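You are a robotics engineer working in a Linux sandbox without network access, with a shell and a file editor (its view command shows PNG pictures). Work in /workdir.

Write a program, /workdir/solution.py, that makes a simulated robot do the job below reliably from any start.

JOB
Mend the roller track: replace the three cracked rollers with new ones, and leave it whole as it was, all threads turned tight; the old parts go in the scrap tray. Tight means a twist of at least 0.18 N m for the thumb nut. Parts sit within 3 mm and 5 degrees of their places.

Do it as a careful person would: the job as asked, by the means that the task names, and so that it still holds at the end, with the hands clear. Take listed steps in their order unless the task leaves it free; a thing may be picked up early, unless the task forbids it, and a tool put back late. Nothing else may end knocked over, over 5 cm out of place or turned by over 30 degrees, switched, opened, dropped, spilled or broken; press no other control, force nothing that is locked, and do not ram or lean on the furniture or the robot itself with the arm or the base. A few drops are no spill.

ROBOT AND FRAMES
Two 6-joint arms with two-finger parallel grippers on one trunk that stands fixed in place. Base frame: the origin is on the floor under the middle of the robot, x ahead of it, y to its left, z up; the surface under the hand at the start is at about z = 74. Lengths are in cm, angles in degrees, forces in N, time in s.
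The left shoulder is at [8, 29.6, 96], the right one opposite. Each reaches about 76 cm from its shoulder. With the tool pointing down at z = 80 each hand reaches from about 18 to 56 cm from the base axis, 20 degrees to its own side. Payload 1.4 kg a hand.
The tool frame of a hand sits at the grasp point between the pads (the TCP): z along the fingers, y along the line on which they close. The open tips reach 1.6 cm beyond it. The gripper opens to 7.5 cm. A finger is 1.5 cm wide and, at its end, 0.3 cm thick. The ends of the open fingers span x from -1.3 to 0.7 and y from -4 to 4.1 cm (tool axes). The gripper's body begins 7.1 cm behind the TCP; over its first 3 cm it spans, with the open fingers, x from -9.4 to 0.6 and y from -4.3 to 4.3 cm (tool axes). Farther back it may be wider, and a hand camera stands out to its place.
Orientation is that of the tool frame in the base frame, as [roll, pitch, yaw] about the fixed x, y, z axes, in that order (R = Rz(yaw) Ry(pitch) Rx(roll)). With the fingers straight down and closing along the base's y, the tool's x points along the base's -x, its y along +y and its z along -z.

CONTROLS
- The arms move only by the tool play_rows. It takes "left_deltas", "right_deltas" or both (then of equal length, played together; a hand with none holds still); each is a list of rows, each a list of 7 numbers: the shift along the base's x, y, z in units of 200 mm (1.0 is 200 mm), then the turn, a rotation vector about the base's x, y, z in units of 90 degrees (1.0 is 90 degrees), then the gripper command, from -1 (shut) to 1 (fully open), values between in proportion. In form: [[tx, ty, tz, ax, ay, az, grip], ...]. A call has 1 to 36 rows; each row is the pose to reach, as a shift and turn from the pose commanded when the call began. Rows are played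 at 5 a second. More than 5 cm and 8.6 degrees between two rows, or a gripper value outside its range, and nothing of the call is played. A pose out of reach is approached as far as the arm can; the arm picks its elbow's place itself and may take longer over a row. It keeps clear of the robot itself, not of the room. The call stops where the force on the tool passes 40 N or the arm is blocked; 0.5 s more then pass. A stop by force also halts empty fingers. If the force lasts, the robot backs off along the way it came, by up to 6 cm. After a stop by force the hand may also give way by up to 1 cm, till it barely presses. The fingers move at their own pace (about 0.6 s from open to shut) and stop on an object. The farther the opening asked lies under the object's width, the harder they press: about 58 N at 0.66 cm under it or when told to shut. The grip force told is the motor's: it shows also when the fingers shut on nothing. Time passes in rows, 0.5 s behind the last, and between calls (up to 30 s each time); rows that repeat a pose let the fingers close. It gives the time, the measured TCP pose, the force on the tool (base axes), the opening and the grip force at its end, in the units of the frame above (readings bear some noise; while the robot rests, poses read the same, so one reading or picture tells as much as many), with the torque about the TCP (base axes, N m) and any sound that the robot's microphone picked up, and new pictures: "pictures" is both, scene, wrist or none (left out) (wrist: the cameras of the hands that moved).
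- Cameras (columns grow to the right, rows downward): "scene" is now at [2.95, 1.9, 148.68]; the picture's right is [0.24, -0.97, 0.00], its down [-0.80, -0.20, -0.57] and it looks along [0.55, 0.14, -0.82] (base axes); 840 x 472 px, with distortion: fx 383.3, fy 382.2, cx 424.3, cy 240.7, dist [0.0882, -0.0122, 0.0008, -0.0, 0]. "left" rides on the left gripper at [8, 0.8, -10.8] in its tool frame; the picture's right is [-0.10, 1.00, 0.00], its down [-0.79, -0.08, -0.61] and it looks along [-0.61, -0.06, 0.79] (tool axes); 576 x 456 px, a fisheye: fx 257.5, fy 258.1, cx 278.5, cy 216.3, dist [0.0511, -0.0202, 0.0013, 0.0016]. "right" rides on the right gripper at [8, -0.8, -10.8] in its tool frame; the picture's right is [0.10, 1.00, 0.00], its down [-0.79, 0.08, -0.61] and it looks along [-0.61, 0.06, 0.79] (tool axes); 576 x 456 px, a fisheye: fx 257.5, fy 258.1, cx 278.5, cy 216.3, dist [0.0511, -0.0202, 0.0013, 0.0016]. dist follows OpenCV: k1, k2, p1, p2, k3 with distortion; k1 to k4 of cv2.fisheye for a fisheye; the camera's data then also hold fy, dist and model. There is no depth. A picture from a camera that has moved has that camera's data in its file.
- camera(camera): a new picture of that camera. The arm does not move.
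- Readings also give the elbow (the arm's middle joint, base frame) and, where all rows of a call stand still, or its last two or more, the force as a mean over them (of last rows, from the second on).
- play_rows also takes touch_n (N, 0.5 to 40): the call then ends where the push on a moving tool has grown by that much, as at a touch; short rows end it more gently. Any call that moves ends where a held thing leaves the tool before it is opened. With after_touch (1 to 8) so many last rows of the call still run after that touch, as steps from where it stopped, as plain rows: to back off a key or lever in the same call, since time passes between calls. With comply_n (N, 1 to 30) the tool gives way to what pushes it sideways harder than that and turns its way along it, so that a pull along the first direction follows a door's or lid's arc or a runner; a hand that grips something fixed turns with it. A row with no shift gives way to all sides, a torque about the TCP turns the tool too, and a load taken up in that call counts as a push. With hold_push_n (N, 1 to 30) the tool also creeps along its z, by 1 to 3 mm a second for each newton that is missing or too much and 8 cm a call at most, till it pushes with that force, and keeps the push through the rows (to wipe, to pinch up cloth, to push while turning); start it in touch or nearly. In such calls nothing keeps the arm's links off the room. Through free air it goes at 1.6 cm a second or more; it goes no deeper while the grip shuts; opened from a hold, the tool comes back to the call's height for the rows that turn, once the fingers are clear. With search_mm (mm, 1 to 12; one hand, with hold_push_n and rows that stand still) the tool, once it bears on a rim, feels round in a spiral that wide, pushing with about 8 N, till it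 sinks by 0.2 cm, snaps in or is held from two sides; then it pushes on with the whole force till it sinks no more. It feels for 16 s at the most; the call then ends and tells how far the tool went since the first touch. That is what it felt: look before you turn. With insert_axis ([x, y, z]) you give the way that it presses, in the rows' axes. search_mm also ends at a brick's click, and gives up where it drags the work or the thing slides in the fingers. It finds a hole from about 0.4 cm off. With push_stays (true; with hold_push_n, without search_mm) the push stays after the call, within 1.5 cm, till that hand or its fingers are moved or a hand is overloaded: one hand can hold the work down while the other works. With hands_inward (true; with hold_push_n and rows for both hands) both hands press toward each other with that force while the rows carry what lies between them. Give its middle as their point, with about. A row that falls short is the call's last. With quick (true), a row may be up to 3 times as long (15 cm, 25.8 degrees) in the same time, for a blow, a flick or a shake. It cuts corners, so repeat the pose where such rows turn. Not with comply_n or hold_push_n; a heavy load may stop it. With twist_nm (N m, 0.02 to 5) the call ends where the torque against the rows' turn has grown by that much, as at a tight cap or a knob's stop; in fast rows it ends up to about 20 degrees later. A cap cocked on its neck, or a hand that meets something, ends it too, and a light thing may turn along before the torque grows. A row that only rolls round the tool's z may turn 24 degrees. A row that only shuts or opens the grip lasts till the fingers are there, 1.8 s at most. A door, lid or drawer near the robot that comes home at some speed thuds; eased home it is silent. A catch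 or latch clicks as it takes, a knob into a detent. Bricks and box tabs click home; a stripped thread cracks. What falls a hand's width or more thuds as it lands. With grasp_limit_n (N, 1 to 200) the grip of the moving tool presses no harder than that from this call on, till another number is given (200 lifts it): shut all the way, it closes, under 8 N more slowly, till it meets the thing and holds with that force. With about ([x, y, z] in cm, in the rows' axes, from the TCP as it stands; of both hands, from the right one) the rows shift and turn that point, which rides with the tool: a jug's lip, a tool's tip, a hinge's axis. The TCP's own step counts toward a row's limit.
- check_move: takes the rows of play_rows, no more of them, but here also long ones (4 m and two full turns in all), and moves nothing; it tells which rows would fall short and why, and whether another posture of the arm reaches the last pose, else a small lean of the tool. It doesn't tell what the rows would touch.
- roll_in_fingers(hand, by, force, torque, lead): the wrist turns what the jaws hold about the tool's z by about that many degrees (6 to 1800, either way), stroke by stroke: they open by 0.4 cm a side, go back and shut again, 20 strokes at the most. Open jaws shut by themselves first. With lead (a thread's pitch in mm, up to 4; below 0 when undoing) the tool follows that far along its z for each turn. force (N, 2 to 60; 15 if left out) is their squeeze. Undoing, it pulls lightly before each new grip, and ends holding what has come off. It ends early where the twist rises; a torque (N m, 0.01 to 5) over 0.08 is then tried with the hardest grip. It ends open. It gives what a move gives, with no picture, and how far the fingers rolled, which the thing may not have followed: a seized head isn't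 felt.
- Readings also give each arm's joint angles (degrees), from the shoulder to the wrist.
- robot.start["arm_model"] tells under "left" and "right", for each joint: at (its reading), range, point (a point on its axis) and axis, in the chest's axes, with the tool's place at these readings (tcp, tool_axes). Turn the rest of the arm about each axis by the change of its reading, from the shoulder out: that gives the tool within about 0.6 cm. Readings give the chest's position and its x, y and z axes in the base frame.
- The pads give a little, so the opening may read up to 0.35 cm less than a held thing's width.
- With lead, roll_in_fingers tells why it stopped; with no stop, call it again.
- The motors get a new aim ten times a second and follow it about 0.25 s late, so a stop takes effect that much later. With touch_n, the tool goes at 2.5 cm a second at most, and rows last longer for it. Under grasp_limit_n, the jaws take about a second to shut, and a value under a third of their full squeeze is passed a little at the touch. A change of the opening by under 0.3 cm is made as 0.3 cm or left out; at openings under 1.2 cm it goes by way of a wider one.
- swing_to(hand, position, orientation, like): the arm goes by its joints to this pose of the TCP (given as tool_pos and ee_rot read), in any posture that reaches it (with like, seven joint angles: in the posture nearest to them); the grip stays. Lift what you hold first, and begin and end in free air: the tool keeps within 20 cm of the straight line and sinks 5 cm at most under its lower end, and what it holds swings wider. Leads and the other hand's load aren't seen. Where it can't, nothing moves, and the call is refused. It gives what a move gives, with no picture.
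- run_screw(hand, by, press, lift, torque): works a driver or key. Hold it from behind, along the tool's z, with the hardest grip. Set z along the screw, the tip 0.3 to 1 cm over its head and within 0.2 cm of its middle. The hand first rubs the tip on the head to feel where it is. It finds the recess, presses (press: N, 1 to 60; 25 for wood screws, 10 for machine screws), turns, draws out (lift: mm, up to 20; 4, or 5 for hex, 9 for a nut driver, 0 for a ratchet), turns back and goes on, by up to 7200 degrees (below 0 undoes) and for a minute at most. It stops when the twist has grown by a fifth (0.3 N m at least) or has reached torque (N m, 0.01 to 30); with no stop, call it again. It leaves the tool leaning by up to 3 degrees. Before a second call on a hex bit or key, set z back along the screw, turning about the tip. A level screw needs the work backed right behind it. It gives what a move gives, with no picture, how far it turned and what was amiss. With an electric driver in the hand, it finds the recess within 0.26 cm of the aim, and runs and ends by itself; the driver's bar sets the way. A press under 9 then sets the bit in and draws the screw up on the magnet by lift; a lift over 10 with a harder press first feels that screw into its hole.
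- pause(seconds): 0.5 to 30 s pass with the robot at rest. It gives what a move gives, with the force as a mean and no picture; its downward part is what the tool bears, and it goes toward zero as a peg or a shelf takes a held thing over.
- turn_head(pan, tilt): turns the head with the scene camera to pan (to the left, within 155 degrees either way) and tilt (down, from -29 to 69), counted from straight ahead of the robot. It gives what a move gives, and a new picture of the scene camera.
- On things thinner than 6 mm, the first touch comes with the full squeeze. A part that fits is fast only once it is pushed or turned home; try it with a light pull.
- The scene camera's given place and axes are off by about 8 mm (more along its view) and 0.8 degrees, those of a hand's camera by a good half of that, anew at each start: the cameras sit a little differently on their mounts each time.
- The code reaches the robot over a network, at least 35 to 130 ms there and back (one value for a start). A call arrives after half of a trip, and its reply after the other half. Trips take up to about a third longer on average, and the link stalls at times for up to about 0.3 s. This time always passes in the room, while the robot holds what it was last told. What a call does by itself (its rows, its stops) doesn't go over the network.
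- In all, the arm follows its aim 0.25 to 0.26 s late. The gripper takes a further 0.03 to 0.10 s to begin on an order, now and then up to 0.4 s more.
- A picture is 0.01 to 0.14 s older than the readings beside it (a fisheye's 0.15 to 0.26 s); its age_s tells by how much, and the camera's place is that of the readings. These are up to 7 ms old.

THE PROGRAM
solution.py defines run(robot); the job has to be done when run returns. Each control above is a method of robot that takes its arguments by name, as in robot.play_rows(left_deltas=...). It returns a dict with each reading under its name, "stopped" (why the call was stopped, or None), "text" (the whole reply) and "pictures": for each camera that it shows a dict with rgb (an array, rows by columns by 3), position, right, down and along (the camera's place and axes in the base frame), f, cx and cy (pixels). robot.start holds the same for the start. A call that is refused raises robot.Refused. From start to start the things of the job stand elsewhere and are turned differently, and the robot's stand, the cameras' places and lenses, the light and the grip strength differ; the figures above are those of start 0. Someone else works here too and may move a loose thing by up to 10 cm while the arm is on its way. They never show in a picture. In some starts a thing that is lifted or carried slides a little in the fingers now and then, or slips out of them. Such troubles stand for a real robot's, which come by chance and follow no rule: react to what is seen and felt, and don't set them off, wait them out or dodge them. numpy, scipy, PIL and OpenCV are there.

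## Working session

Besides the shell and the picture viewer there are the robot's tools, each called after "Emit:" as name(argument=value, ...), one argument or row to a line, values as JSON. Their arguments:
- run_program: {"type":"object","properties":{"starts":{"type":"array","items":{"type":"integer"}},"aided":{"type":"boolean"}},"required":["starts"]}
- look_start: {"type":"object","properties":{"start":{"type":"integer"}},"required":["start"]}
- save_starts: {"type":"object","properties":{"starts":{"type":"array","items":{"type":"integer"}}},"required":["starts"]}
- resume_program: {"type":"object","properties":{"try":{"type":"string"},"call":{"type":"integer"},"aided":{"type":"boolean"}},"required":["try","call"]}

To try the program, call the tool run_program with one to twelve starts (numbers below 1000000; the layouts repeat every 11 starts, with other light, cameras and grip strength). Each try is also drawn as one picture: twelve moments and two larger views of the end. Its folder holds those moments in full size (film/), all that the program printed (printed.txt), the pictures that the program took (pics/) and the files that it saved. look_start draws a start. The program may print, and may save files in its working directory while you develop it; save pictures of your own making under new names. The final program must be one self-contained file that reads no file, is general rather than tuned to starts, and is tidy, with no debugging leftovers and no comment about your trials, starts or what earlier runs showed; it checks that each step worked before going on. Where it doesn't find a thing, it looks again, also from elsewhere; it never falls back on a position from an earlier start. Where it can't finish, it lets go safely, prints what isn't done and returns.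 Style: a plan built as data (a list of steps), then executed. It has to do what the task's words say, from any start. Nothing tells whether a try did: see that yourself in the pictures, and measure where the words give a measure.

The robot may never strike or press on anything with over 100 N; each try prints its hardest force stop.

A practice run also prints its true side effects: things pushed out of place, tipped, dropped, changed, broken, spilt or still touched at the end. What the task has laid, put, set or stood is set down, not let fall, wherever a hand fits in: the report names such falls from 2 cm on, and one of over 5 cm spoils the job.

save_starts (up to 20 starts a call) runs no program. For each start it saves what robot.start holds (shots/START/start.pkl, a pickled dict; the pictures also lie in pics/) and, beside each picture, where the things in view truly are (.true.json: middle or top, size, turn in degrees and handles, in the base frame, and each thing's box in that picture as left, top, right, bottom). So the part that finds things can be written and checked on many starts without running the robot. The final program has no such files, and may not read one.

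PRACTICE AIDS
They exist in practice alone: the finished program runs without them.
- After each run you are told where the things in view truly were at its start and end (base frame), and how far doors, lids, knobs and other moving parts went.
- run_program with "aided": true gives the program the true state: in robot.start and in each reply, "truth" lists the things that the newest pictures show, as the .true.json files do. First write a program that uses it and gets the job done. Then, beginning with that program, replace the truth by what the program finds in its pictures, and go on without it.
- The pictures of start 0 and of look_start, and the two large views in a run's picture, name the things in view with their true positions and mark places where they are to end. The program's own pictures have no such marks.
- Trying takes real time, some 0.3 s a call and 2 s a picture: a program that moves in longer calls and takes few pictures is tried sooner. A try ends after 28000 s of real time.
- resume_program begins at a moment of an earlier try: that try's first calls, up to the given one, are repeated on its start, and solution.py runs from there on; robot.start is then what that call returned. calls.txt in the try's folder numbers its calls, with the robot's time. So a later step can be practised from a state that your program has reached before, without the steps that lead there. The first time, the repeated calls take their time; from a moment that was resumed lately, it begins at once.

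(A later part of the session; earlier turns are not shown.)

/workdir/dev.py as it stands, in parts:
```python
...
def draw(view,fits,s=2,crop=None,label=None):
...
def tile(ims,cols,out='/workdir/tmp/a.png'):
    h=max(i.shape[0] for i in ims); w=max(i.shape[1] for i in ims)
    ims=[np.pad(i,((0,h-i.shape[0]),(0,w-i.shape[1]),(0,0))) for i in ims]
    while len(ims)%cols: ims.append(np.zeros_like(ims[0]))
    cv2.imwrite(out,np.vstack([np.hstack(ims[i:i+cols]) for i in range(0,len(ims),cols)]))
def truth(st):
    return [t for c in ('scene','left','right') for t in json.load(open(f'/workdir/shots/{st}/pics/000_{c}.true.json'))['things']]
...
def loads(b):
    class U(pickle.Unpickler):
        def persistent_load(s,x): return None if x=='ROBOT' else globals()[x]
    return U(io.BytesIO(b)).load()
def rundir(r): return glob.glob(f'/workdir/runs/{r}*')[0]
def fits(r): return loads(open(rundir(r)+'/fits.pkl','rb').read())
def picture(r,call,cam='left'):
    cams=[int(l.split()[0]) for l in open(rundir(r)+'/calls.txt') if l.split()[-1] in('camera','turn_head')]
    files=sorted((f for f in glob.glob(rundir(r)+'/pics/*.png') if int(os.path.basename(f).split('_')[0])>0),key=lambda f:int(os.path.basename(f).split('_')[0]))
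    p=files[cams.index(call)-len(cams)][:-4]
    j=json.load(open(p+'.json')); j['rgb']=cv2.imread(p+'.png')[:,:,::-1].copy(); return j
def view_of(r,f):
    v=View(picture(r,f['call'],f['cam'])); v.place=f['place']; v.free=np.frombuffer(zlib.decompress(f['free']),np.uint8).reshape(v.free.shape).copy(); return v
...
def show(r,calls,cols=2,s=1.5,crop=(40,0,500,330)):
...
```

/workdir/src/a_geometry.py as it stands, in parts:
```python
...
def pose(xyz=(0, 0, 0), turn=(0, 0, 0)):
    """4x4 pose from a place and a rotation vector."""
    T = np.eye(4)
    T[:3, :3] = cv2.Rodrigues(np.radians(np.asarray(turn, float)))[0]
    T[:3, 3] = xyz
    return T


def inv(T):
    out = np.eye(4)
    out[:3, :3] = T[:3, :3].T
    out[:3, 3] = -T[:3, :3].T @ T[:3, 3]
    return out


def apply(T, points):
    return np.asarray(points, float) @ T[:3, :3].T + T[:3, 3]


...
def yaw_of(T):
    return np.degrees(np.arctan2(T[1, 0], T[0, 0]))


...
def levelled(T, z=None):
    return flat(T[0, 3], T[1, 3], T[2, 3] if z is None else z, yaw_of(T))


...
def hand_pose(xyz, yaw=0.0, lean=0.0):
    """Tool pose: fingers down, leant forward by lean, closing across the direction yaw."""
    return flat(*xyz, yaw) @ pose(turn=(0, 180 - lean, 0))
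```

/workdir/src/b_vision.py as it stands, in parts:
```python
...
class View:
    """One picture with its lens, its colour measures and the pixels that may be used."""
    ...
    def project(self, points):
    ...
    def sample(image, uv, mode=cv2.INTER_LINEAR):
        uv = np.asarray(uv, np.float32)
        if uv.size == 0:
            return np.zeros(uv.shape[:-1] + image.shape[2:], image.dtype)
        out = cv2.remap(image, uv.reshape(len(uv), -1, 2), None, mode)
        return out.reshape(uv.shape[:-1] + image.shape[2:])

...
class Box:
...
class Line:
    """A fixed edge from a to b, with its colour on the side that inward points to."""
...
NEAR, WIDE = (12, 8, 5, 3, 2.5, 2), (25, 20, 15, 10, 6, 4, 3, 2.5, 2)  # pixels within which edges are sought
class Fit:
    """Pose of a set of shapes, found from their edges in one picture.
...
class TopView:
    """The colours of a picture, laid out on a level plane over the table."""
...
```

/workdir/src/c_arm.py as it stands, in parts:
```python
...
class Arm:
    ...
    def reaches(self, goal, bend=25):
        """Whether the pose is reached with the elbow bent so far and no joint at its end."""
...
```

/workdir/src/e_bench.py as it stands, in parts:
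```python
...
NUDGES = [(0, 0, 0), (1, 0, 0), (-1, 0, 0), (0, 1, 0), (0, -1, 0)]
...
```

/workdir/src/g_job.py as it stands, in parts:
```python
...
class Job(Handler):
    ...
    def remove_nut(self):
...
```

View /workdir/tmp/a.png

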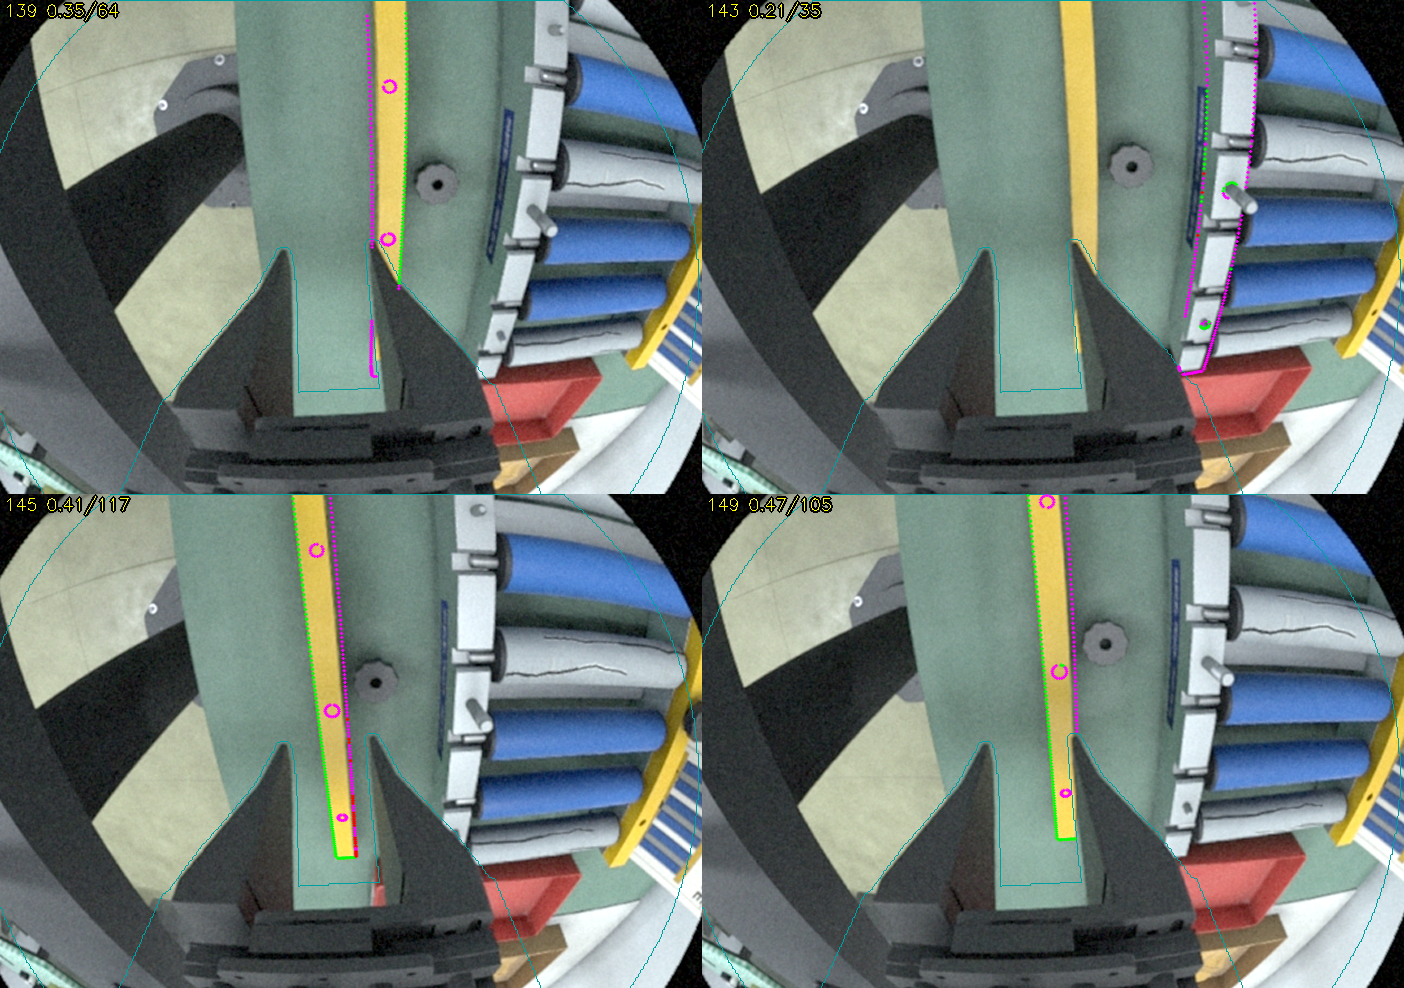

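```bash
cd /workdir; cat > t10.py <<'E'
from dev import *
r='022_start18'
ims=[]
def crop(call,box,s,cam='left'):
    p=picture(r,call,cam); x,y,w,h=box
    im=p['rgb'][y:y+h,x:x+w,::-1].astype(float); im=(255*np.clip(im/np.percentile(im,99.5),0,1)**.8).astype(np.uint8)
    im=cv2.resize(im,None,fx=s,fy=s,interpolation=cv2.INTER_CUBIC); cv2.putText(im,str(call),(4,16),0,.6,(0,255,255),2); return im
ims=[crop(133,(370,130,190,170),3.6),crop(135,(60,0,460,400),1.5),crop(147,(60,0,460,400),1.5),crop(157,(60,0,460,400),1.5)]
tile(ims,2)
E
grep -n camera runs/022_start18/calls.txt | sed -n 28,48p | tr '\n' ';'; python t10.py
```

```text
121:121 292.3 s camera;123:123 295.4 s camera;125:125 298.6 s camera;127:127 299.9 s camera;133:133 310.6 s camera;135:135 317.0 s camera;137:137 320.9 s camera;139:139 327.1 s camera;141:141 333.6 s camera;143:143 339.9 s camera;145:145 343.6 s camera;147:147 350.6 s camera;149:149 357.0 s camera;151:151 360.8 s camera;153:153 367.5 s camera;155:155 373.8 s camera;157:157 380.6 s camera;159:159 386.9 s camera;161:161 393.6 s camera;163:163 397.9 s camera;165:165 404.2 s camera;
```

View /workdir/tmp/a.png

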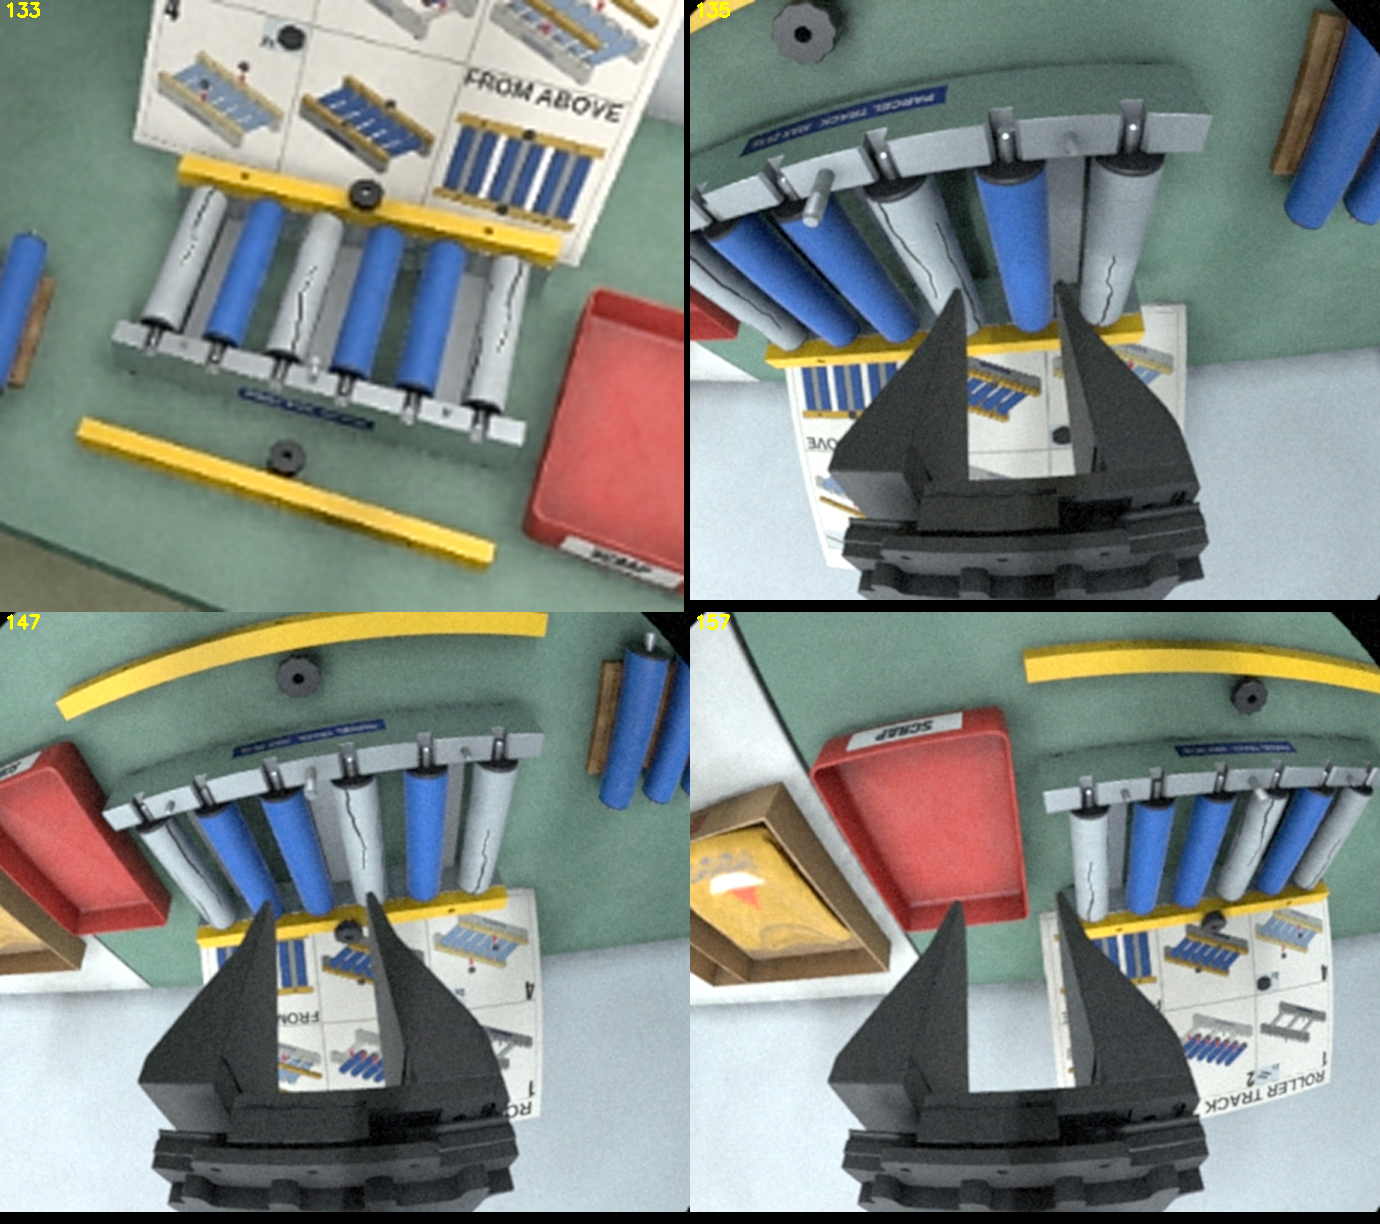

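```bash
cd /workdir; cat > t10.py <<'E'
from dev import *
F,C=fits('022_start19')
for n,k,r in C:
    if 157<=n<=177 and k!='camera': print(n,r['time'],r['left_tool_pos'],r['left_ee_rot'],r['left_joint angles'])
show('022_start22',[159,165,219],2,1.2,(0,0,576,400))
F,C=fits('022_start22')
for c in (159,165,219): print(c,sorted([(round(f['share'],2),f['count']) for f in F if f['call']==c])[-4:])
E
python t10.py; sed -n 158,162p runs/022_start19/calls.txt
```

```text
158 357.9 [46.61, -13.5, 84.7] [-157.6, 35.3, -168.4] [48.3, 51.1, 0.0, 68.8, 21.8, 105.8, 47.2]
160 359.5 [48.02, -17.52, 86.21] [-163.9, 37.2, -172.3] [51.1, 70.8, 0.0, 26.3, 47.8, 110.7, 46.7]
161 360.5 [48.07, -17.53, 86.17] [-163.9, 37.2, -172.3] [51.1, 71.0, 0.0, 25.9, 48.0, 110.6, 46.7]
162 361.7 [48.05, -17.53, 87.18] [-163.8, 37.3, -172.4] [51.1, 72.6, 0.0, 20.4, 51.8, 110.6, 46.6]
163 369.5 [27.32, 45.1, 98.5] [-178.9, 0.9, 178.0] [-31.0, 5.4, 0.0, 97.7, 76.8, 88.6, -33.0]
164 370.3 [27.32, 45.1, 98.5] [-178.9, 0.9, 178.0] [-31.0, 5.4, 0.0, 97.7, 76.8, 88.6, -33.0]
166 379.2 [45.85, -13.4, 85.02] [-157.8, 35.5, -168.6] [48.9, 49.4, 0.0, 71.2, 21.2, 106.3, 47.4]
168 383.3 [48.3, -17.73, 81.13] [-165.4, 37.2, -173.3] [51.2, 74.4, 0.0, 30.1, 41.2, 111.2, 46.3]
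170 386.4 [48.37, -17.7, 78.63] [-165.3, 37.9, -172.9] [51.3, 74.9, 0.0, 35.2, 35.3, 111.9, 46.4]
171 389.5 [48.25, -17.52, 77.19] [-165.8, 37.4, -173.1] [51.2, 76.1, 0.0, 35.7, 34.2, 111.8, 46.6]
172 390.7 [48.24, -17.53, 77.18] [-165.8, 37.4, -173.1] [51.3, 76.1, 0.0, 35.7, 34.2, 111.8, 46.6]
173 392.1 [48.15, -17.31, 80.74] [-166.5, 37.1, -173.6] [51.2, 73.9, 0.0, 31.9, 40.8, 111.7, 46.4]
174 393.2 [48.17, -17.42, 84.87] [-166.1, 37.4, -173.5] [51.2, 75.5, 0.0, 19.3, 51.3, 111.7, 46.4]
175 394.1 [48.17, -17.43, 84.91] [-166.0, 37.4, -173.4] [51.2, 75.5, 0.0, 19.3, 51.3, 111.7, 46.4]
176 395.3 [48.25, -17.53, 85.18] [-165.6, 37.6, -173.2] [51.2, 76.0, 0.0, 17.8, 51.9, 111.7, 46.4]
177 396.5 [48.02, -17.13, 86.09] [-166.2, 37.3, -173.5] [51.2, 75.9, 0.0, 15.5, 54.8, 111.7, 46.3]
159 [(0.53, 127), (0.53, 127), (0.54, 128), (0.54, 128)]
165 [(0.54, 131), (0.54, 131), (0.54, 131), (0.55, 132)]
219 [(0.47, 107), (0.47, 107), (0.48, 108), (0.62, 120)]
158 357.9 s play_rows
159 357.9 s camera
160 359.5 s play_rows
161 360.5 s play_rows
162 361.7 s play_rows
```

View /workdir/tmp/a.png

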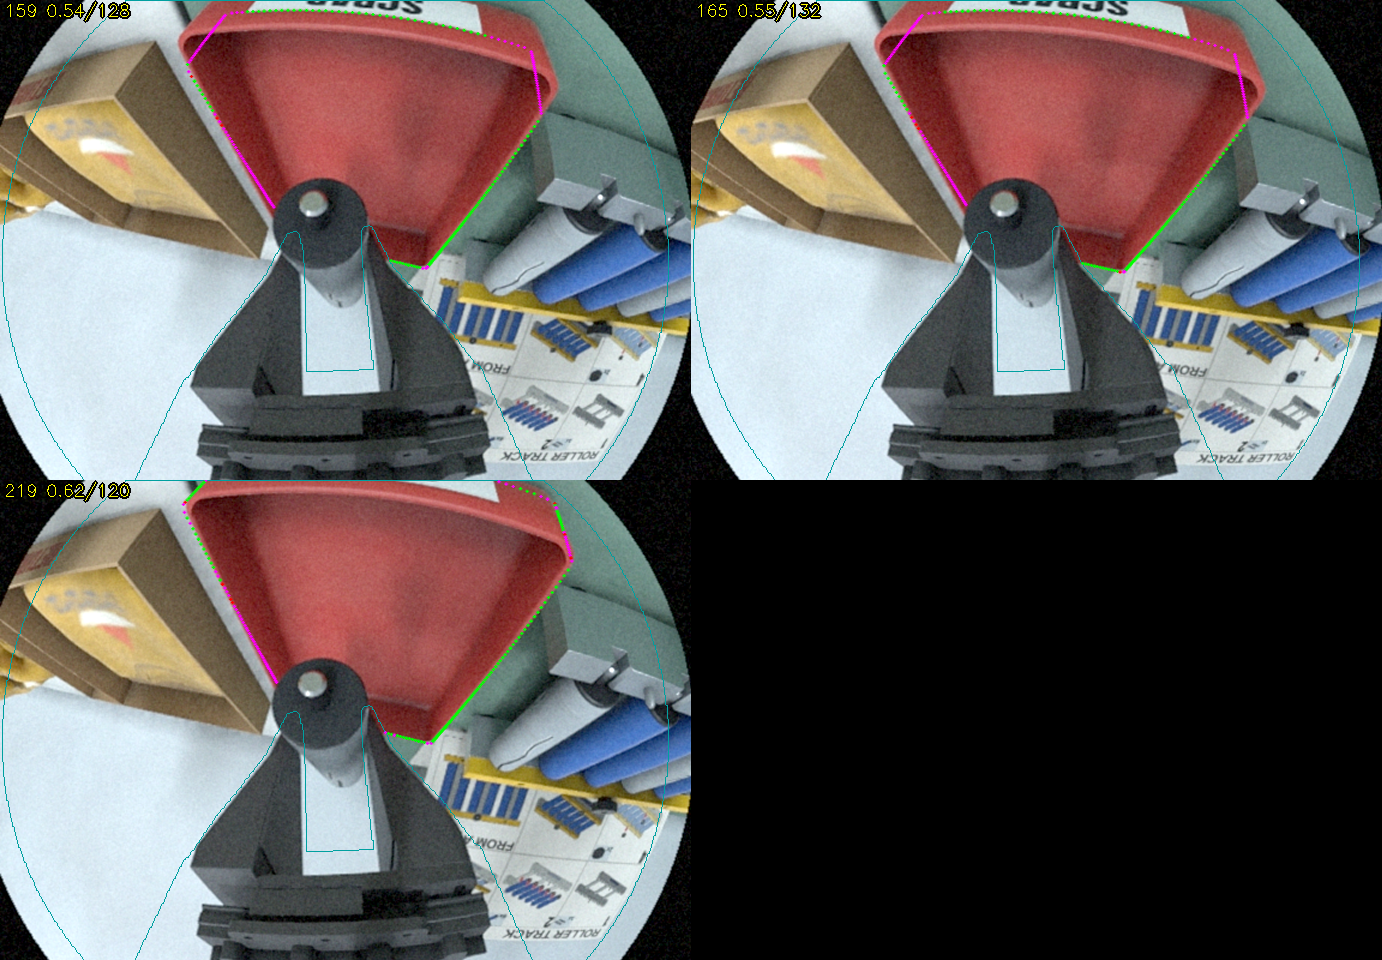

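```bash
cd /workdir; cat > t10.py <<'E'
from dev import *
print([t for t in truth(3) if 'scrap' in t['name']][:3])
import itertools
data=[]
for r in ['022_start%d'%k for k in (15,16,17,19,20,21,22,23,24,25,26)]:
    F,_=fits(r); best={}
    for f in F:
        if len(f['shapes'])==1 and getattr(f['shapes'][0],'colour','')=='red' and f['share']>best.get(f['call'],{'share':0})['share']: best[f['call']]=f
    for f in list(best.values())[:3:2]: data.append((r,f,view_of(r,f)))
pickle.dump([(r,f['call']) for r,f,v in data],open('tmp/traycalls.pkl','wb'))
def run(shapes,dz=0):
    out=[]
    for r,f,v in data:
        G=f['T'].copy(); G[2,3]-=0.3
        out.append(Fit(v,shapes,G,(1.5,1.5,.7,.7,.7,4),f['a'][2],WIDE[3:],0.4))
    return out
for a,b in itertools.product((22.0,22.6,23.2),(14.0,14.5,15.0)):
    o=run([Box((0,0,1.8),(a,b,0.4),'red'),Box((0,0,-0.2),(a-1,b-1,3.6),'red',0.3)])
    print(a,b,np.mean([q.share for q in o]).round(3),np.min([q.share for q in o]).round(2),np.mean([q.firm for q in o]).round(2),np.mean([q.T[2,3] for q in o]).round(2))
E
python t10.py
```

```text
[{'name': 'scrap', 'top': [52.8, -8.3, 74.4], 'size': [13.4, 21.9], 'yaw': -90.0}, {'name': 'scrap tray', 'centre': [52.8, -8.3, 76.0], 'size': [14.0, 22.5, 4.0], 'yaw': -90.0, 'tilt': 0, 'foot_top_z': [74.0, 78.0], 'box': [505, 237, 577, 315]}, {'name': 'scrap', 'top': [52.8, -8.3, 74.4], 'size': [13.4, 21.9], 'yaw': -90.0}]
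22.0 14.0 0.506 0.23 0.11 76.4
22.0 14.5 0.516 0.23 0.16 76.09
22.0 15.0 0.629 0.22 0.48 75.73
22.6 14.0 0.646 0.24 0.45 76.4
22.6 14.5 0.657 0.24 0.53 76.08
22.6 15.0 0.665 0.24 0.56 75.74
23.2 14.0 0.638 0.26 0.45 76.38
23.2 14.5 0.689 0.25 0.54 76.08
23.2 15.0 0.668 0.25 0.56 75.73
```

```bash
cd /workdir; cat > t10.py <<'E'
from dev import *
import itertools
data=[]
for r in ['022_start%d'%k for k in (15,16,17,19,20,21,22,23,24,25,26)]:
    F,_=fits(r); first={}
    for f in F:
        if len(f['shapes'])==1 and getattr(f['shapes'][0],'colour','')=='red': first.setdefault(f['call'],f)
    for f in list(first.values())[:3:2]: data.append((r,f,view_of(r,f)))
def rim(a,b,z,w,cut=1.2):
    return [Line((s*a,-b+cut,z),(s*a,b-cut,z),(-s,0,0),'dark',w) for s in (-1,1)]+[Line((-a+cut,s*b,z),(a-cut,s*b,z),(0,-s,0),'dark',w) for s in (-1,1)]
def run(shapes,spread=(1.5,1.5,.7,.7,.7,4)):
    out=[]
    for r,f,v in data:
        G=levelled(f['a'][0],76.3)
        out.append(max((Fit(v,shapes,G,spread,f['a'][2],WIDE,0.4,G@pose(1.3*np.array(n))) for n in NUDGES),key=lambda q:q.share+q.firm))
    return out
for name,sh in (('box',[Box((0,0,0),(22.5,14,4),'red')]),('rim',[Box((0,0,0),(22.5,14,4),'red')]+rim(10.95,6.7,2,1)),('rim2',[Box((0,0,0),(22.5,14,4),'red')]+rim(10.8,6.55,2,1))):
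    o=run(sh)
    print(name,np.array([q.share for q in o]),'\n',np.array([q.firm for q in o]),'\n',np.array([q.T[2,3] for q in o]))
    if name=='rim': tile([draw(v,[q],.8,(0,0,576,330),f"{r} {q.share:.2f}") for (r,f,v),q in list(zip(data,o))[6:18]],3)
E
python t10.py
```

```text
box [0.84 0.66 0.6  0.6  0.6  0.75 0.59 0.54 0.58 0.58 0.61 0.6  0.52 0.26 0.59 0.79 0.54 0.48 0.59 0.64 0.59 0.64] 
 [0.64 0.36 0.46 0.44 0.44 0.46 0.41 0.49 0.43 0.42 0.46 0.44 0.42 0.   0.45 0.54 0.4  0.26 0.42 0.32 0.44 0.49] 
 [76.85 76.86 76.37 76.39 76.37 76.44 76.56 76.48 76.06 76.05 76.42 76.42 77.3  76.51 76.04 76.12 75.87 74.38 76.38 76.39 76.76 76.7 ]
rim [0.51 0.49 0.5  0.52 0.43 0.46 0.52 0.46 0.47 0.55 0.49 0.48 0.39 0.15 0.46 0.62 0.53 0.29 0.44 0.45 0.45 0.44] 
 [0.29 0.27 0.35 0.4  0.35 0.37 0.39 0.41 0.35 0.36 0.35 0.37 0.31 0.   0.35 0.52 0.32 0.12 0.35 0.4  0.35 0.39] 
 [76.85 76.86 76.38 76.38 76.38 76.44 76.57 76.54 76.13 75.57 76.43 76.43 77.43 76.54 76.05 76.1  75.85 74.35 76.38 75.97 76.76 76.73]
rim2 [0.47 0.44 0.4  0.37 0.4  0.47 0.39 0.44 0.38 0.36 0.4  0.4  0.37 0.23 0.39 0.47 0.36 0.33 0.39 0.43 0.4  0.42] 
 [0.29 0.27 0.34 0.31 0.33 0.3  0.32 0.36 0.34 0.25 0.34 0.33 0.32 0.   0.34 0.3  0.29 0.16 0.33 0.23 0.33 0.36] 
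 [76.85 76.86 76.37 76.4  76.37 76.44 76.56 76.47 76.07 75.9  76.42 76.42 77.5  76.52 76.04 76.11 75.93 74.45 76.38 76.38 76.75 76.7 ]
```

View /workdir/tmp/a.png

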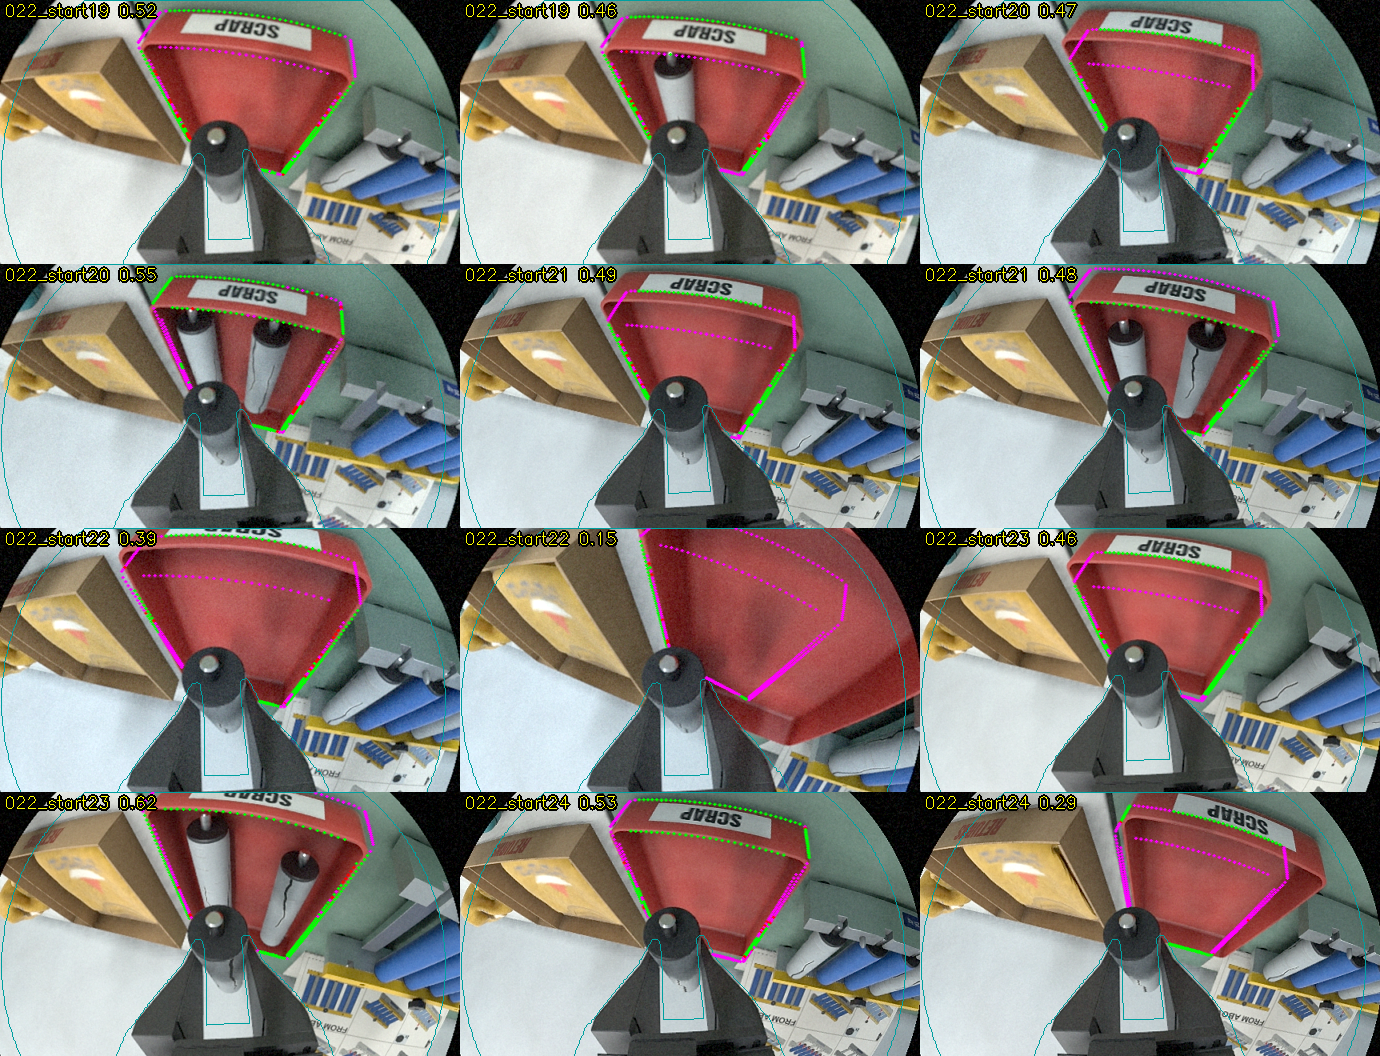

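```bash
cd /workdir; cat > t10.py <<'E'
from dev import *
import itertools
data=[]
for r in ['022_start%d'%k for k in (15,16,17,19,20,21,22,23,24,25,26)]:
    F,_=fits(r); first={}
    for f in F:
        if len(f['shapes'])==1 and getattr(f['shapes'][0],'colour','')=='red': first.setdefault(f['call'],f)
    for f in list(first.values())[:3:2]: data.append((r,f,view_of(r,f)))
for r,f,v in data:
    v.sharp['tray']=40*cv2.morphologyEx(v.tint['red'],cv2.MORPH_CLOSE,cv2.getStructuringElement(cv2.MORPH_ELLIPSE,(45,45)))
def run(shapes,spread=(2.5,2.5,1,1,1,5)):
    out=[]
    for r,f,v in data:
        G=levelled(f['a'][0],76.3)
        out.append(Fit(v,shapes,G,spread,f['a'][2],(40,30)+WIDE[:-2],0.4))
    return out
for name,sh in [('box',[Box((0,0,0),(22.5,14,4),'tray')])]+[(f'taper{t}',[Box((0,0,1.8),(22.5,14,.4),'tray'),Box((0,0,-.2),(22.5-t,14-t,3.6),'tray')]) for t in (0.5,1,1.6)]+[('small',[Box((0,0,0),(22.2,13.8,4),'tray')])]:
    o=run(sh)
    print(name,np.array([q.share for q in o]),'\n',np.array([q.firm for q in o]),'\n',np.array([q.T[2,3] for q in o]))
    if name=='box': tile([draw(v,[q],.8,(0,0,576,330),f"{r} {q.share:.2f}") for (r,f,v),q in list(zip(data,o))[6:18]],3)
E
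python t10.py
```

```text
box [0.75 0.61 0.61 0.62 0.61 0.69 0.62 0.67 0.53 0.59 0.58 0.61 0.74 0.25 0.56 0.71 0.6  0.16 0.6  0.7  0.62 0.61] 
 [0.48 0.31 0.28 0.27 0.28 0.31 0.53 0.5  0.29 0.43 0.26 0.25 0.45 0.   0.31 0.32 0.55 0.05 0.3  0.46 0.29 0.47] 
 [76.69 76.66 76.29 76.21 76.23 76.23 76.33 76.28 75.85 75.72 76.32 76.21 77.46 76.37 75.89 75.91 75.55 77.58 76.24 76.1  76.64 76.56]
taper0.5 [0.55 0.41 0.53 0.58 0.58 0.57 0.59 0.69 0.35 0.4  0.55 0.56 0.59 0.18 0.56 0.56 0.49 0.12 0.38 0.71 0.55 0.68] 
 [0.14 0.26 0.21 0.3  0.31 0.21 0.33 0.51 0.33 0.3  0.25 0.27 0.17 0.01 0.26 0.13 0.45 0.07 0.21 0.51 0.25 0.48] 
 [76.69 76.63 76.25 76.21 76.23 76.25 76.44 76.38 75.85 75.72 76.28 76.23 77.44 76.36 75.9  75.92 75.8  77.31 76.2  76.16 76.6  76.57]
taper1 [0.55 0.52 0.55 0.54 0.53 0.43 0.58 0.55 0.53 0.51 0.53 0.54 0.56 0.18 0.51 0.55 0.53 0.18 0.51 0.52 0.57 0.53] 
 [0.11 0.3  0.33 0.33 0.3  0.19 0.4  0.35 0.3  0.29 0.3  0.31 0.13 0.01 0.29 0.18 0.31 0.01 0.29 0.28 0.37 0.35] 
 [76.7  76.67 76.28 76.25 76.27 76.23 76.5  76.45 75.96 75.89 76.32 76.24 77.46 76.36 75.95 75.96 75.7  74.38 76.25 76.21 76.65 76.67]
taper1.6 [0.41 0.38 0.46 0.44 0.49 0.45 0.45 0.63 0.45 0.46 0.46 0.49 0.39 0.18 0.46 0.44 0.53 0.25 0.46 0.65 0.46 0.64] 
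 [0.05 0.08 0.22 0.24 0.29 0.19 0.18 0.5  0.23 0.25 0.23 0.35 0.04 0.01 0.23 0.05 0.36 0.18 0.23 0.49 0.23 0.51] 
 [76.68 76.68 76.28 76.23 76.25 76.22 76.49 76.4  75.95 75.87 76.31 76.2  77.49 76.36 75.95 75.88 75.7  74.47 76.25 76.16 76.64 76.6 ]
small [0.74 0.61 0.6  0.63 0.62 0.69 0.62 0.7  0.55 0.61 0.59 0.61 0.74 0.24 0.56 0.7  0.6  0.15 0.6  0.73 0.63 0.65] 
 [0.47 0.32 0.28 0.28 0.28 0.32 0.54 0.52 0.3  0.44 0.27 0.25 0.45 0.02 0.33 0.34 0.56 0.06 0.29 0.51 0.31 0.49] 
 [76.83 76.8  76.44 76.36 76.36 76.37 76.49 76.43 76.06 75.89 76.46 76.36 77.58 76.36 76.01 76.06 75.73 77.73 76.38 76.25 76.79 76.71]
```

View /workdir/tmp/a.png

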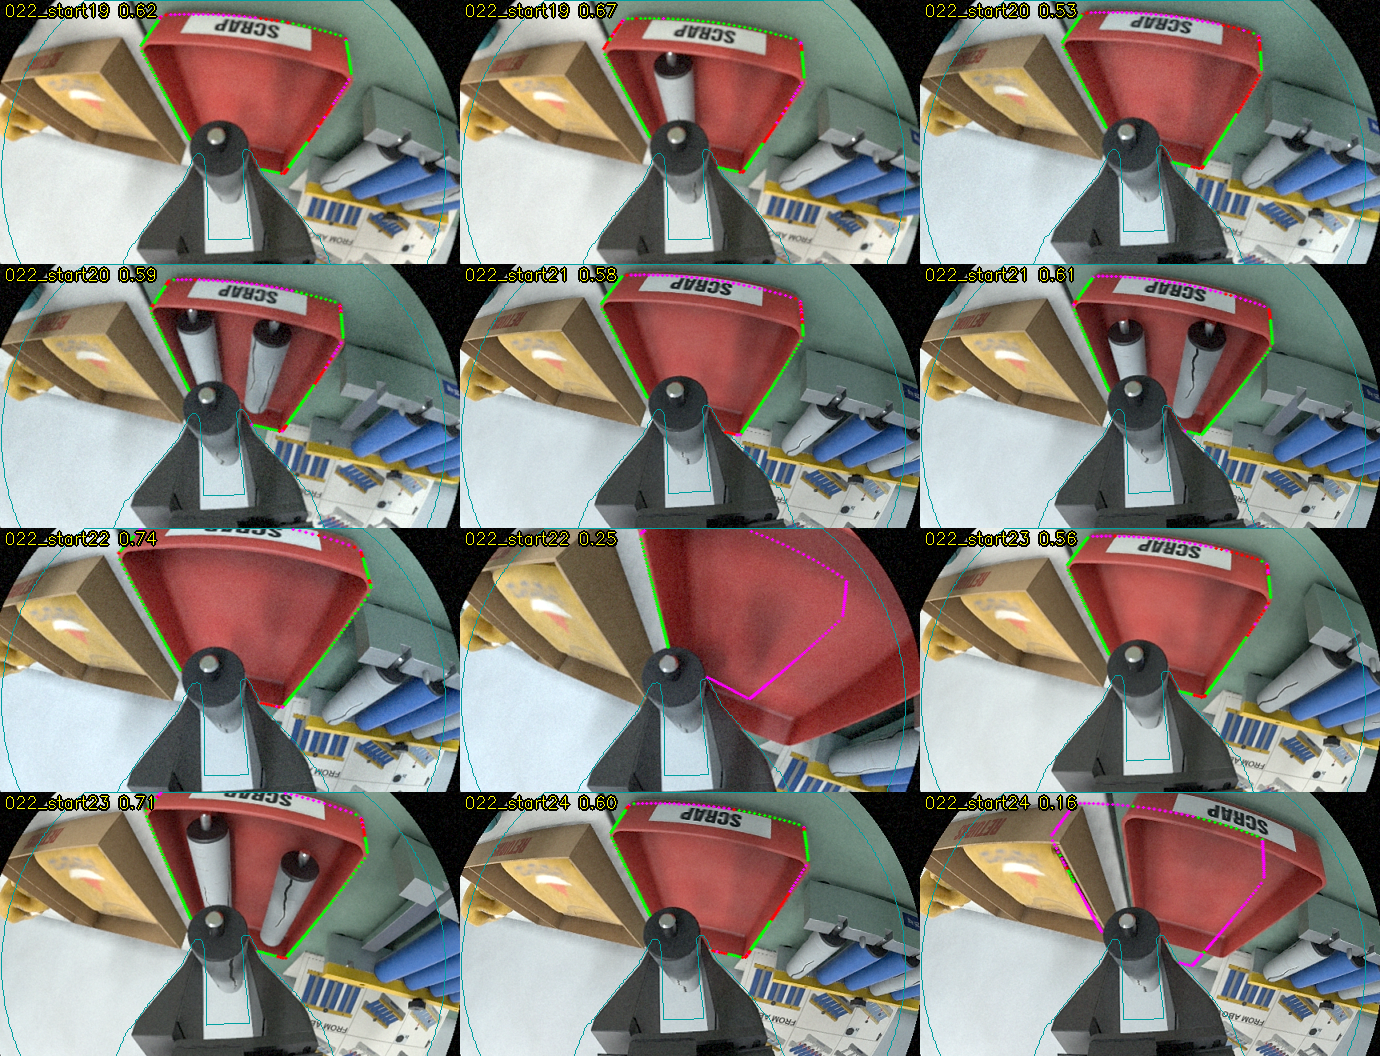

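```bash
cd /workdir; grep -h "slid " runs/02[12]_*/log.txt | awk '{print}' | python -c "
import sys,re,numpy as np
for l in sys.stdin:
    v=np.array(re.findall(r'-?\d+\.\d*',l.split('[')[2]),float)
    if np.abs(v[:3]).max()>.3 or np.abs(v[3:]).max()>3: print(l.strip())
"; grep -H "left the tool\|held unseen\|unseen" runs/02[012]_*/log.txt | cut -c1-150; sed -n '/\[394/,$p' runs/022_start20/log.txt | cut -c1-200 | sed -n 4,12p; grep "spot scrap" runs/022_start24/log.txt | cut -c1-170
cat > t10.py <<'E'
from dev import *
r='022_start20'
ims=[]
def crop(call,box,s,cam='left'):
    p=picture(r,call,cam); x,y,w,h=box
    im=p['rgb'][y:y+h,x:x+w,::-1].astype(float); im=(255*np.clip(im/np.percentile(im,99.5),0,1)**.7).astype(np.uint8)
    im=cv2.resize(im,None,fx=s,fy=s,interpolation=cv2.INTER_CUBIC); cv2.putText(im,str(call),(4,16),0,.6,(0,255,255),2); return im
cams=[int(l.split()[0]) for l in open(rundir(r)+'/calls.txt') if l.split()[-1]=='camera']
cs=[c for c in cams if 374<c<400 and c not in (384,390,392,394)][:6]
tile([crop(c,(190,110,190,170),2.4) for c in cs],3)
E
python t10.py
```

```text
[356 672s] slid guide bar [ 1.38  0.04 -0.17 -0.11 -1.09  0.  ]
runs/021_start6/log.txt:[339 646s]   !! ['stopped in row 3 (left hand): the held thing left the tool; the commanded pose is now the measured one']
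runs/021_start6/log.txt:[339 646s] TROUBLE put the guide bar back the arm stopped (stopped in row 3 (left hand): the held thing left the tool; the com
runs/022_start18/log.txt:[128 302s]   !! ['stopped in row 6 (left hand): the held thing left the tool; the commanded pose is now the measured one']
runs/022_start18/log.txt:[128 302s] TROUBLE take off the near guide bar stopped in row 6 (left hand): the held thing left the tool [('remove_bar', 133
runs/022_start20/log.txt:[380 730s] held unseen thumb nut 0.55 0.47 26
runs/022_start20/log.txt:[380 730s] held unseen thumb nut 0.55 0.47 26
runs/022_start20/log.txt:[385 743s]   !! ['stopped in row 20 (left hand): the held thing left the tool; the commanded pose is now the measured one']
runs/022_start20/log.txt:[385 743s] TROUBLE take stock stopped in row 20 (left hand): the held thing left the tool [('take_stock', 1165), ('put_aside'
runs/022_start25/log.txt:[122 301s]   !! ['stopped in row 3 (left hand): the held thing left the tool; the commanded pose is now the measured one']
runs/022_start25/log.txt:[122 301s] TROUBLE take off the near guide bar stopped in row 3 (left hand): the held thing left the tool [('remove_bar', 133
[394 762s] STEP start the thumb nut
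[396 768s] spot thumb nut [(0.93, 0.87, 69, array([38.07, 17.12, 74.75,  0.  , -0.  , -0.  ]), np.float64(0.6))] 2
[406 782s] take thumb nut [ 0.06  0.01 -0.01  0.13  0.02  0.03]
[410 785s] slid thumb nut [ 0.02  0.01 -0.    0.03 -0.01  0.03]
[419 811s] nut rubbed [0.01 0.08 0.8 ] [ 0.2 -0.9 -0.3]
[420 816s] nut turned [-0.   -0.22  0.54] [ 3.  -2.3  1.6]
[421 817s] pull 0.09 [-1.  -1.  -9.1]
[422 817s] STEP tighten the thumb nut
[444 884s]   !! ['stopped in row 9 (left hand): the torque grew by the amount asked; the commanded pose is now the measured one']
[154 348s] spot scrap tray [] 0
[159 365s] spot scrap tray [] 0
[163 376s] spot scrap tray [] 0
[169 394s] spot scrap tray [(0.66, 0.56, 141, array([ 53.18, -12.82,  75.7 ,  -0.27,  -0.12,  -0.21]), np.float64(1.6))] 6
[233 494s] spot scrap tray [(0.64, 0.5, 140, array([ 53.18, -12.84,  75.77,  -0.38,  -0.29,  -0.18]), np.float64(0.0))] 7
[299 599s] spot scrap tray [(0.64, 0.51, 134, array([ 53.21, -12.54,  75.79,  -0.51,  -0.39,  -1.01]), np.float64(0.3))] 7
```

View /workdir/tmp/a.png

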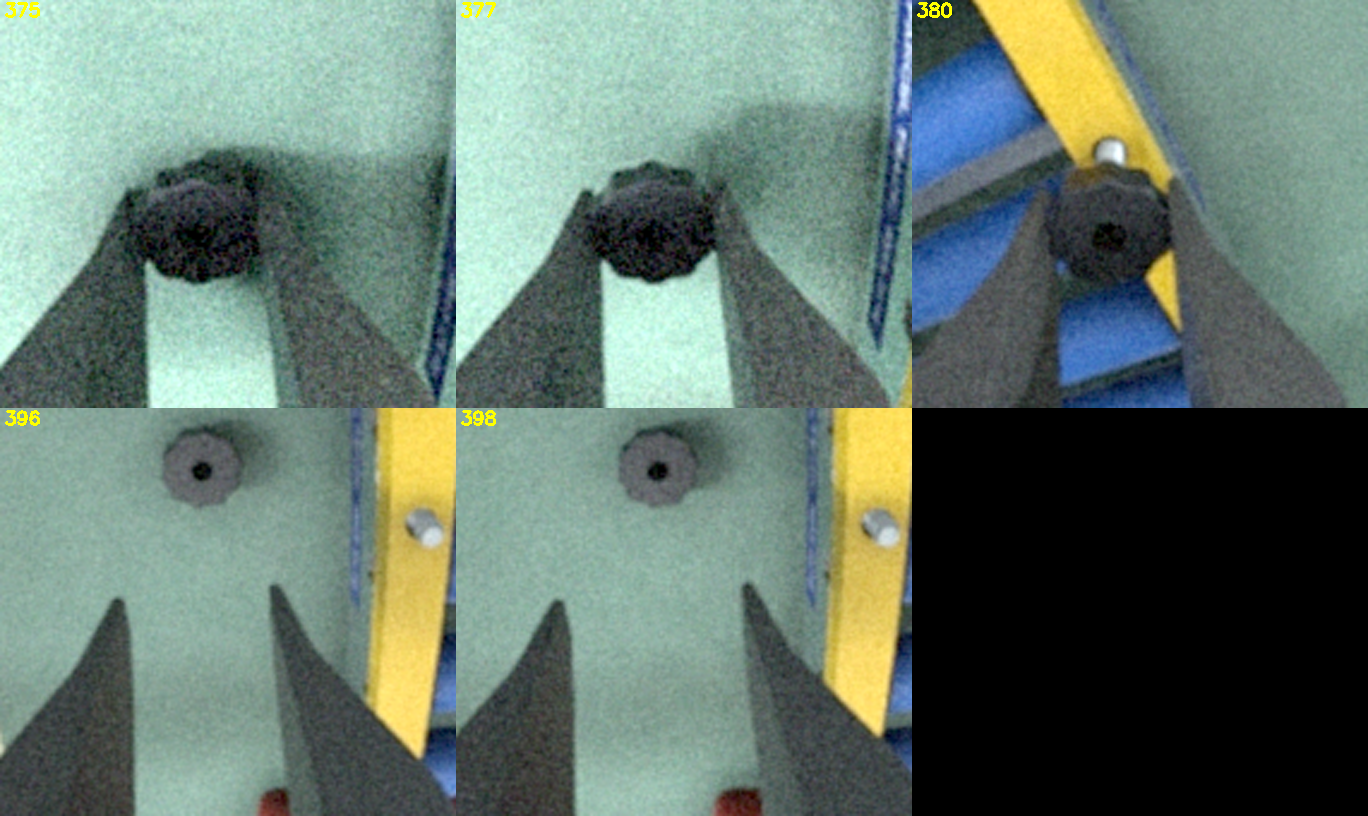

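```bash
cd /workdir; cat > t10.py <<'E'
from dev import *
class R: pass
for s in range(15,27):
    j,n=loads(zlib.decompress(open(glob.glob(f'runs/022_start{s}/state_*remove_nut.pkl')[0],'rb').read()))
    g=j.ground; pts=np.moveaxis(np.indices(g.SIZE),0,-1)*g.CELL+g.CORNER
    loc=apply(inv(levelled(j.track)),np.dstack([pts,np.full(g.SIZE,74.)]))
    out=[]
    for y in (-15,0,15):
        m=(np.abs(loc[...,1]-y)<1)&(g.maps['table']>.7)&(loc[...,0]<-10)
        out.append((np.percentile(loc[m][:,0],2).round(1),np.percentile(loc[m][:,0],99).round(1)))
    a=j.arm; reach=[]
    for x in (-14.5,-20):
      for roll in (-45,-55,-65,45):
        for turn in (0,180):
            T=levelled(j.track,74)@pose((x,0,1.2),(0,roll,0))@pose(turn=(0,0,turn))@hand_pose((0,0,1.7),-90)
            reach.append(int(a.reaches(T)))
    print(s,np.array(out).ravel(),reach,j.tray.T[:3,3],yaw_of(j.tray.T).round())
print(a.limits)
E
python t10.py
```

```text
15 [-34.8 -10.3 -33.6 -10.2 -32.2 -10.3] [1, 0, 1, 0, 1, 0, 0, 0, 1, 0, 1, 0, 1, 0, 0, 0] [ 54.5 -14.5  76.4] 0.0
16 [-34.9 -10.2 -34.3 -10.3 -33.  -10.2] [1, 0, 1, 0, 1, 0, 0, 0, 1, 0, 1, 0, 1, 0, 0, 0] [ 53.6 -13.6  76.4] 0.0
17 [-32.8 -10.2 -33.8 -10.2 -32.7 -10.2] [1, 0, 1, 0, 1, 0, 0, 0, 1, 0, 1, 0, 1, 0, 0, 0] [ 53.6 -13.6  76.4] 0.0
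18 [-35.3 -10.2 -35.1 -10.2 -33.9 -10.3] [1, 0, 1, 0, 1, 0, 0, 0, 1, 0, 1, 0, 1, 0, 0, 0] [ 54.8 -14.5  76.4] 0.0
19 [-34.6 -10.4 -34.3 -10.4 -34.  -10.4] [1, 1, 1, 1, 1, 0, 0, 0, 1, 0, 1, 0, 1, 0, 0, 0] [ 53.9 -14.2  76.4] 0.0
20 [-35.2 -10.3 -33.2 -10.3 -31.2 -10.3] [1, 0, 1, 0, 1, 0, 0, 0, 1, 0, 1, 0, 1, 0, 0, 1] [53.9 -8.2 76.4] 0.0
21 [-36.3 -10.3 -34.  -10.2 -31.8 -10.3] [1, 0, 1, 0, 1, 0, 0, 0, 1, 0, 1, 0, 1, 0, 0, 0] [ 53.6 -13.3  76.4] 0.0
22 [-35.1 -10.3 -34.6 -10.3 -33.3 -10.2] [1, 0, 1, 0, 1, 0, 0, 0, 1, 0, 1, 0, 1, 0, 0, 0] [ 55.7 -15.1  76.4] 0.0
23 [-35.7 -10.1 -24.  -10.1 -33.7 -10.3] [1, 1, 1, 1, 1, 0, 0, 0, 1, 0, 1, 0, 1, 0, 0, 0] [58.7 -8.5 76.4] 0.0
24 [-33.9 -10.3 -33.6 -10.3 -30.8 -10.2] [1, 0, 1, 0, 1, 0, 0, 0, 1, 0, 1, 0, 1, 0, 0, 1] [ 53.6 -13.6  76.4] 0.0
25 [-34.1 -10.3 -32.4 -10.2 -31.5 -10.3] [1, 1, 1, 1, 1, 0, 0, 0, 1, 0, 1, 0, 1, 0, 0, 1] [53.9 -8.8 76.4] 0.0
26 [-30.  -10.3 -31.2 -10.1 -32.3 -10.2] [1, 0, 1, 0, 1, 0, 0, 0, 1, 0, 1, 0, 1, 0, 0, 0] [ 54.2 -14.5  76.4] 0.0
[[-148.  173.]
 [ -88.  118.]
 [   2.  175.]
 [ -88.   88.]
 [   2.  178.]
 [-118.  118.]]
```

```bash
cd /workdir; cat > t10.py <<'E'
from dev import *
ims=[]
for s in (15,18,20,22,23,25):
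    r=f'022_start{s}'
    j,n=loads(zlib.decompress(open(glob.glob(f'runs/{r}/state_*remove_nut.pkl')[0],'rb').read()))
    v=View(picture(r,5)); v.place=j.scene_fix@v.place; g=TopView(v,74.)
    im=np.clip(v.sample(v.rgb,v.project(g.points))*1.6,0,255).astype(np.uint8)[:,:,::-1].copy()
    m=np.dstack([(g.maps['table']*255).astype(np.uint8)]*3)
    for a in (im,m):
        for x in (25,30,35): a[int((x-20)/.3),::4]=(0,0,255)
    ims.append(np.hstack([im[::-1,::-1],m[::-1,::-1]]))
tile(ims,2)
E
python t10.py
```

```text
(no output)
```

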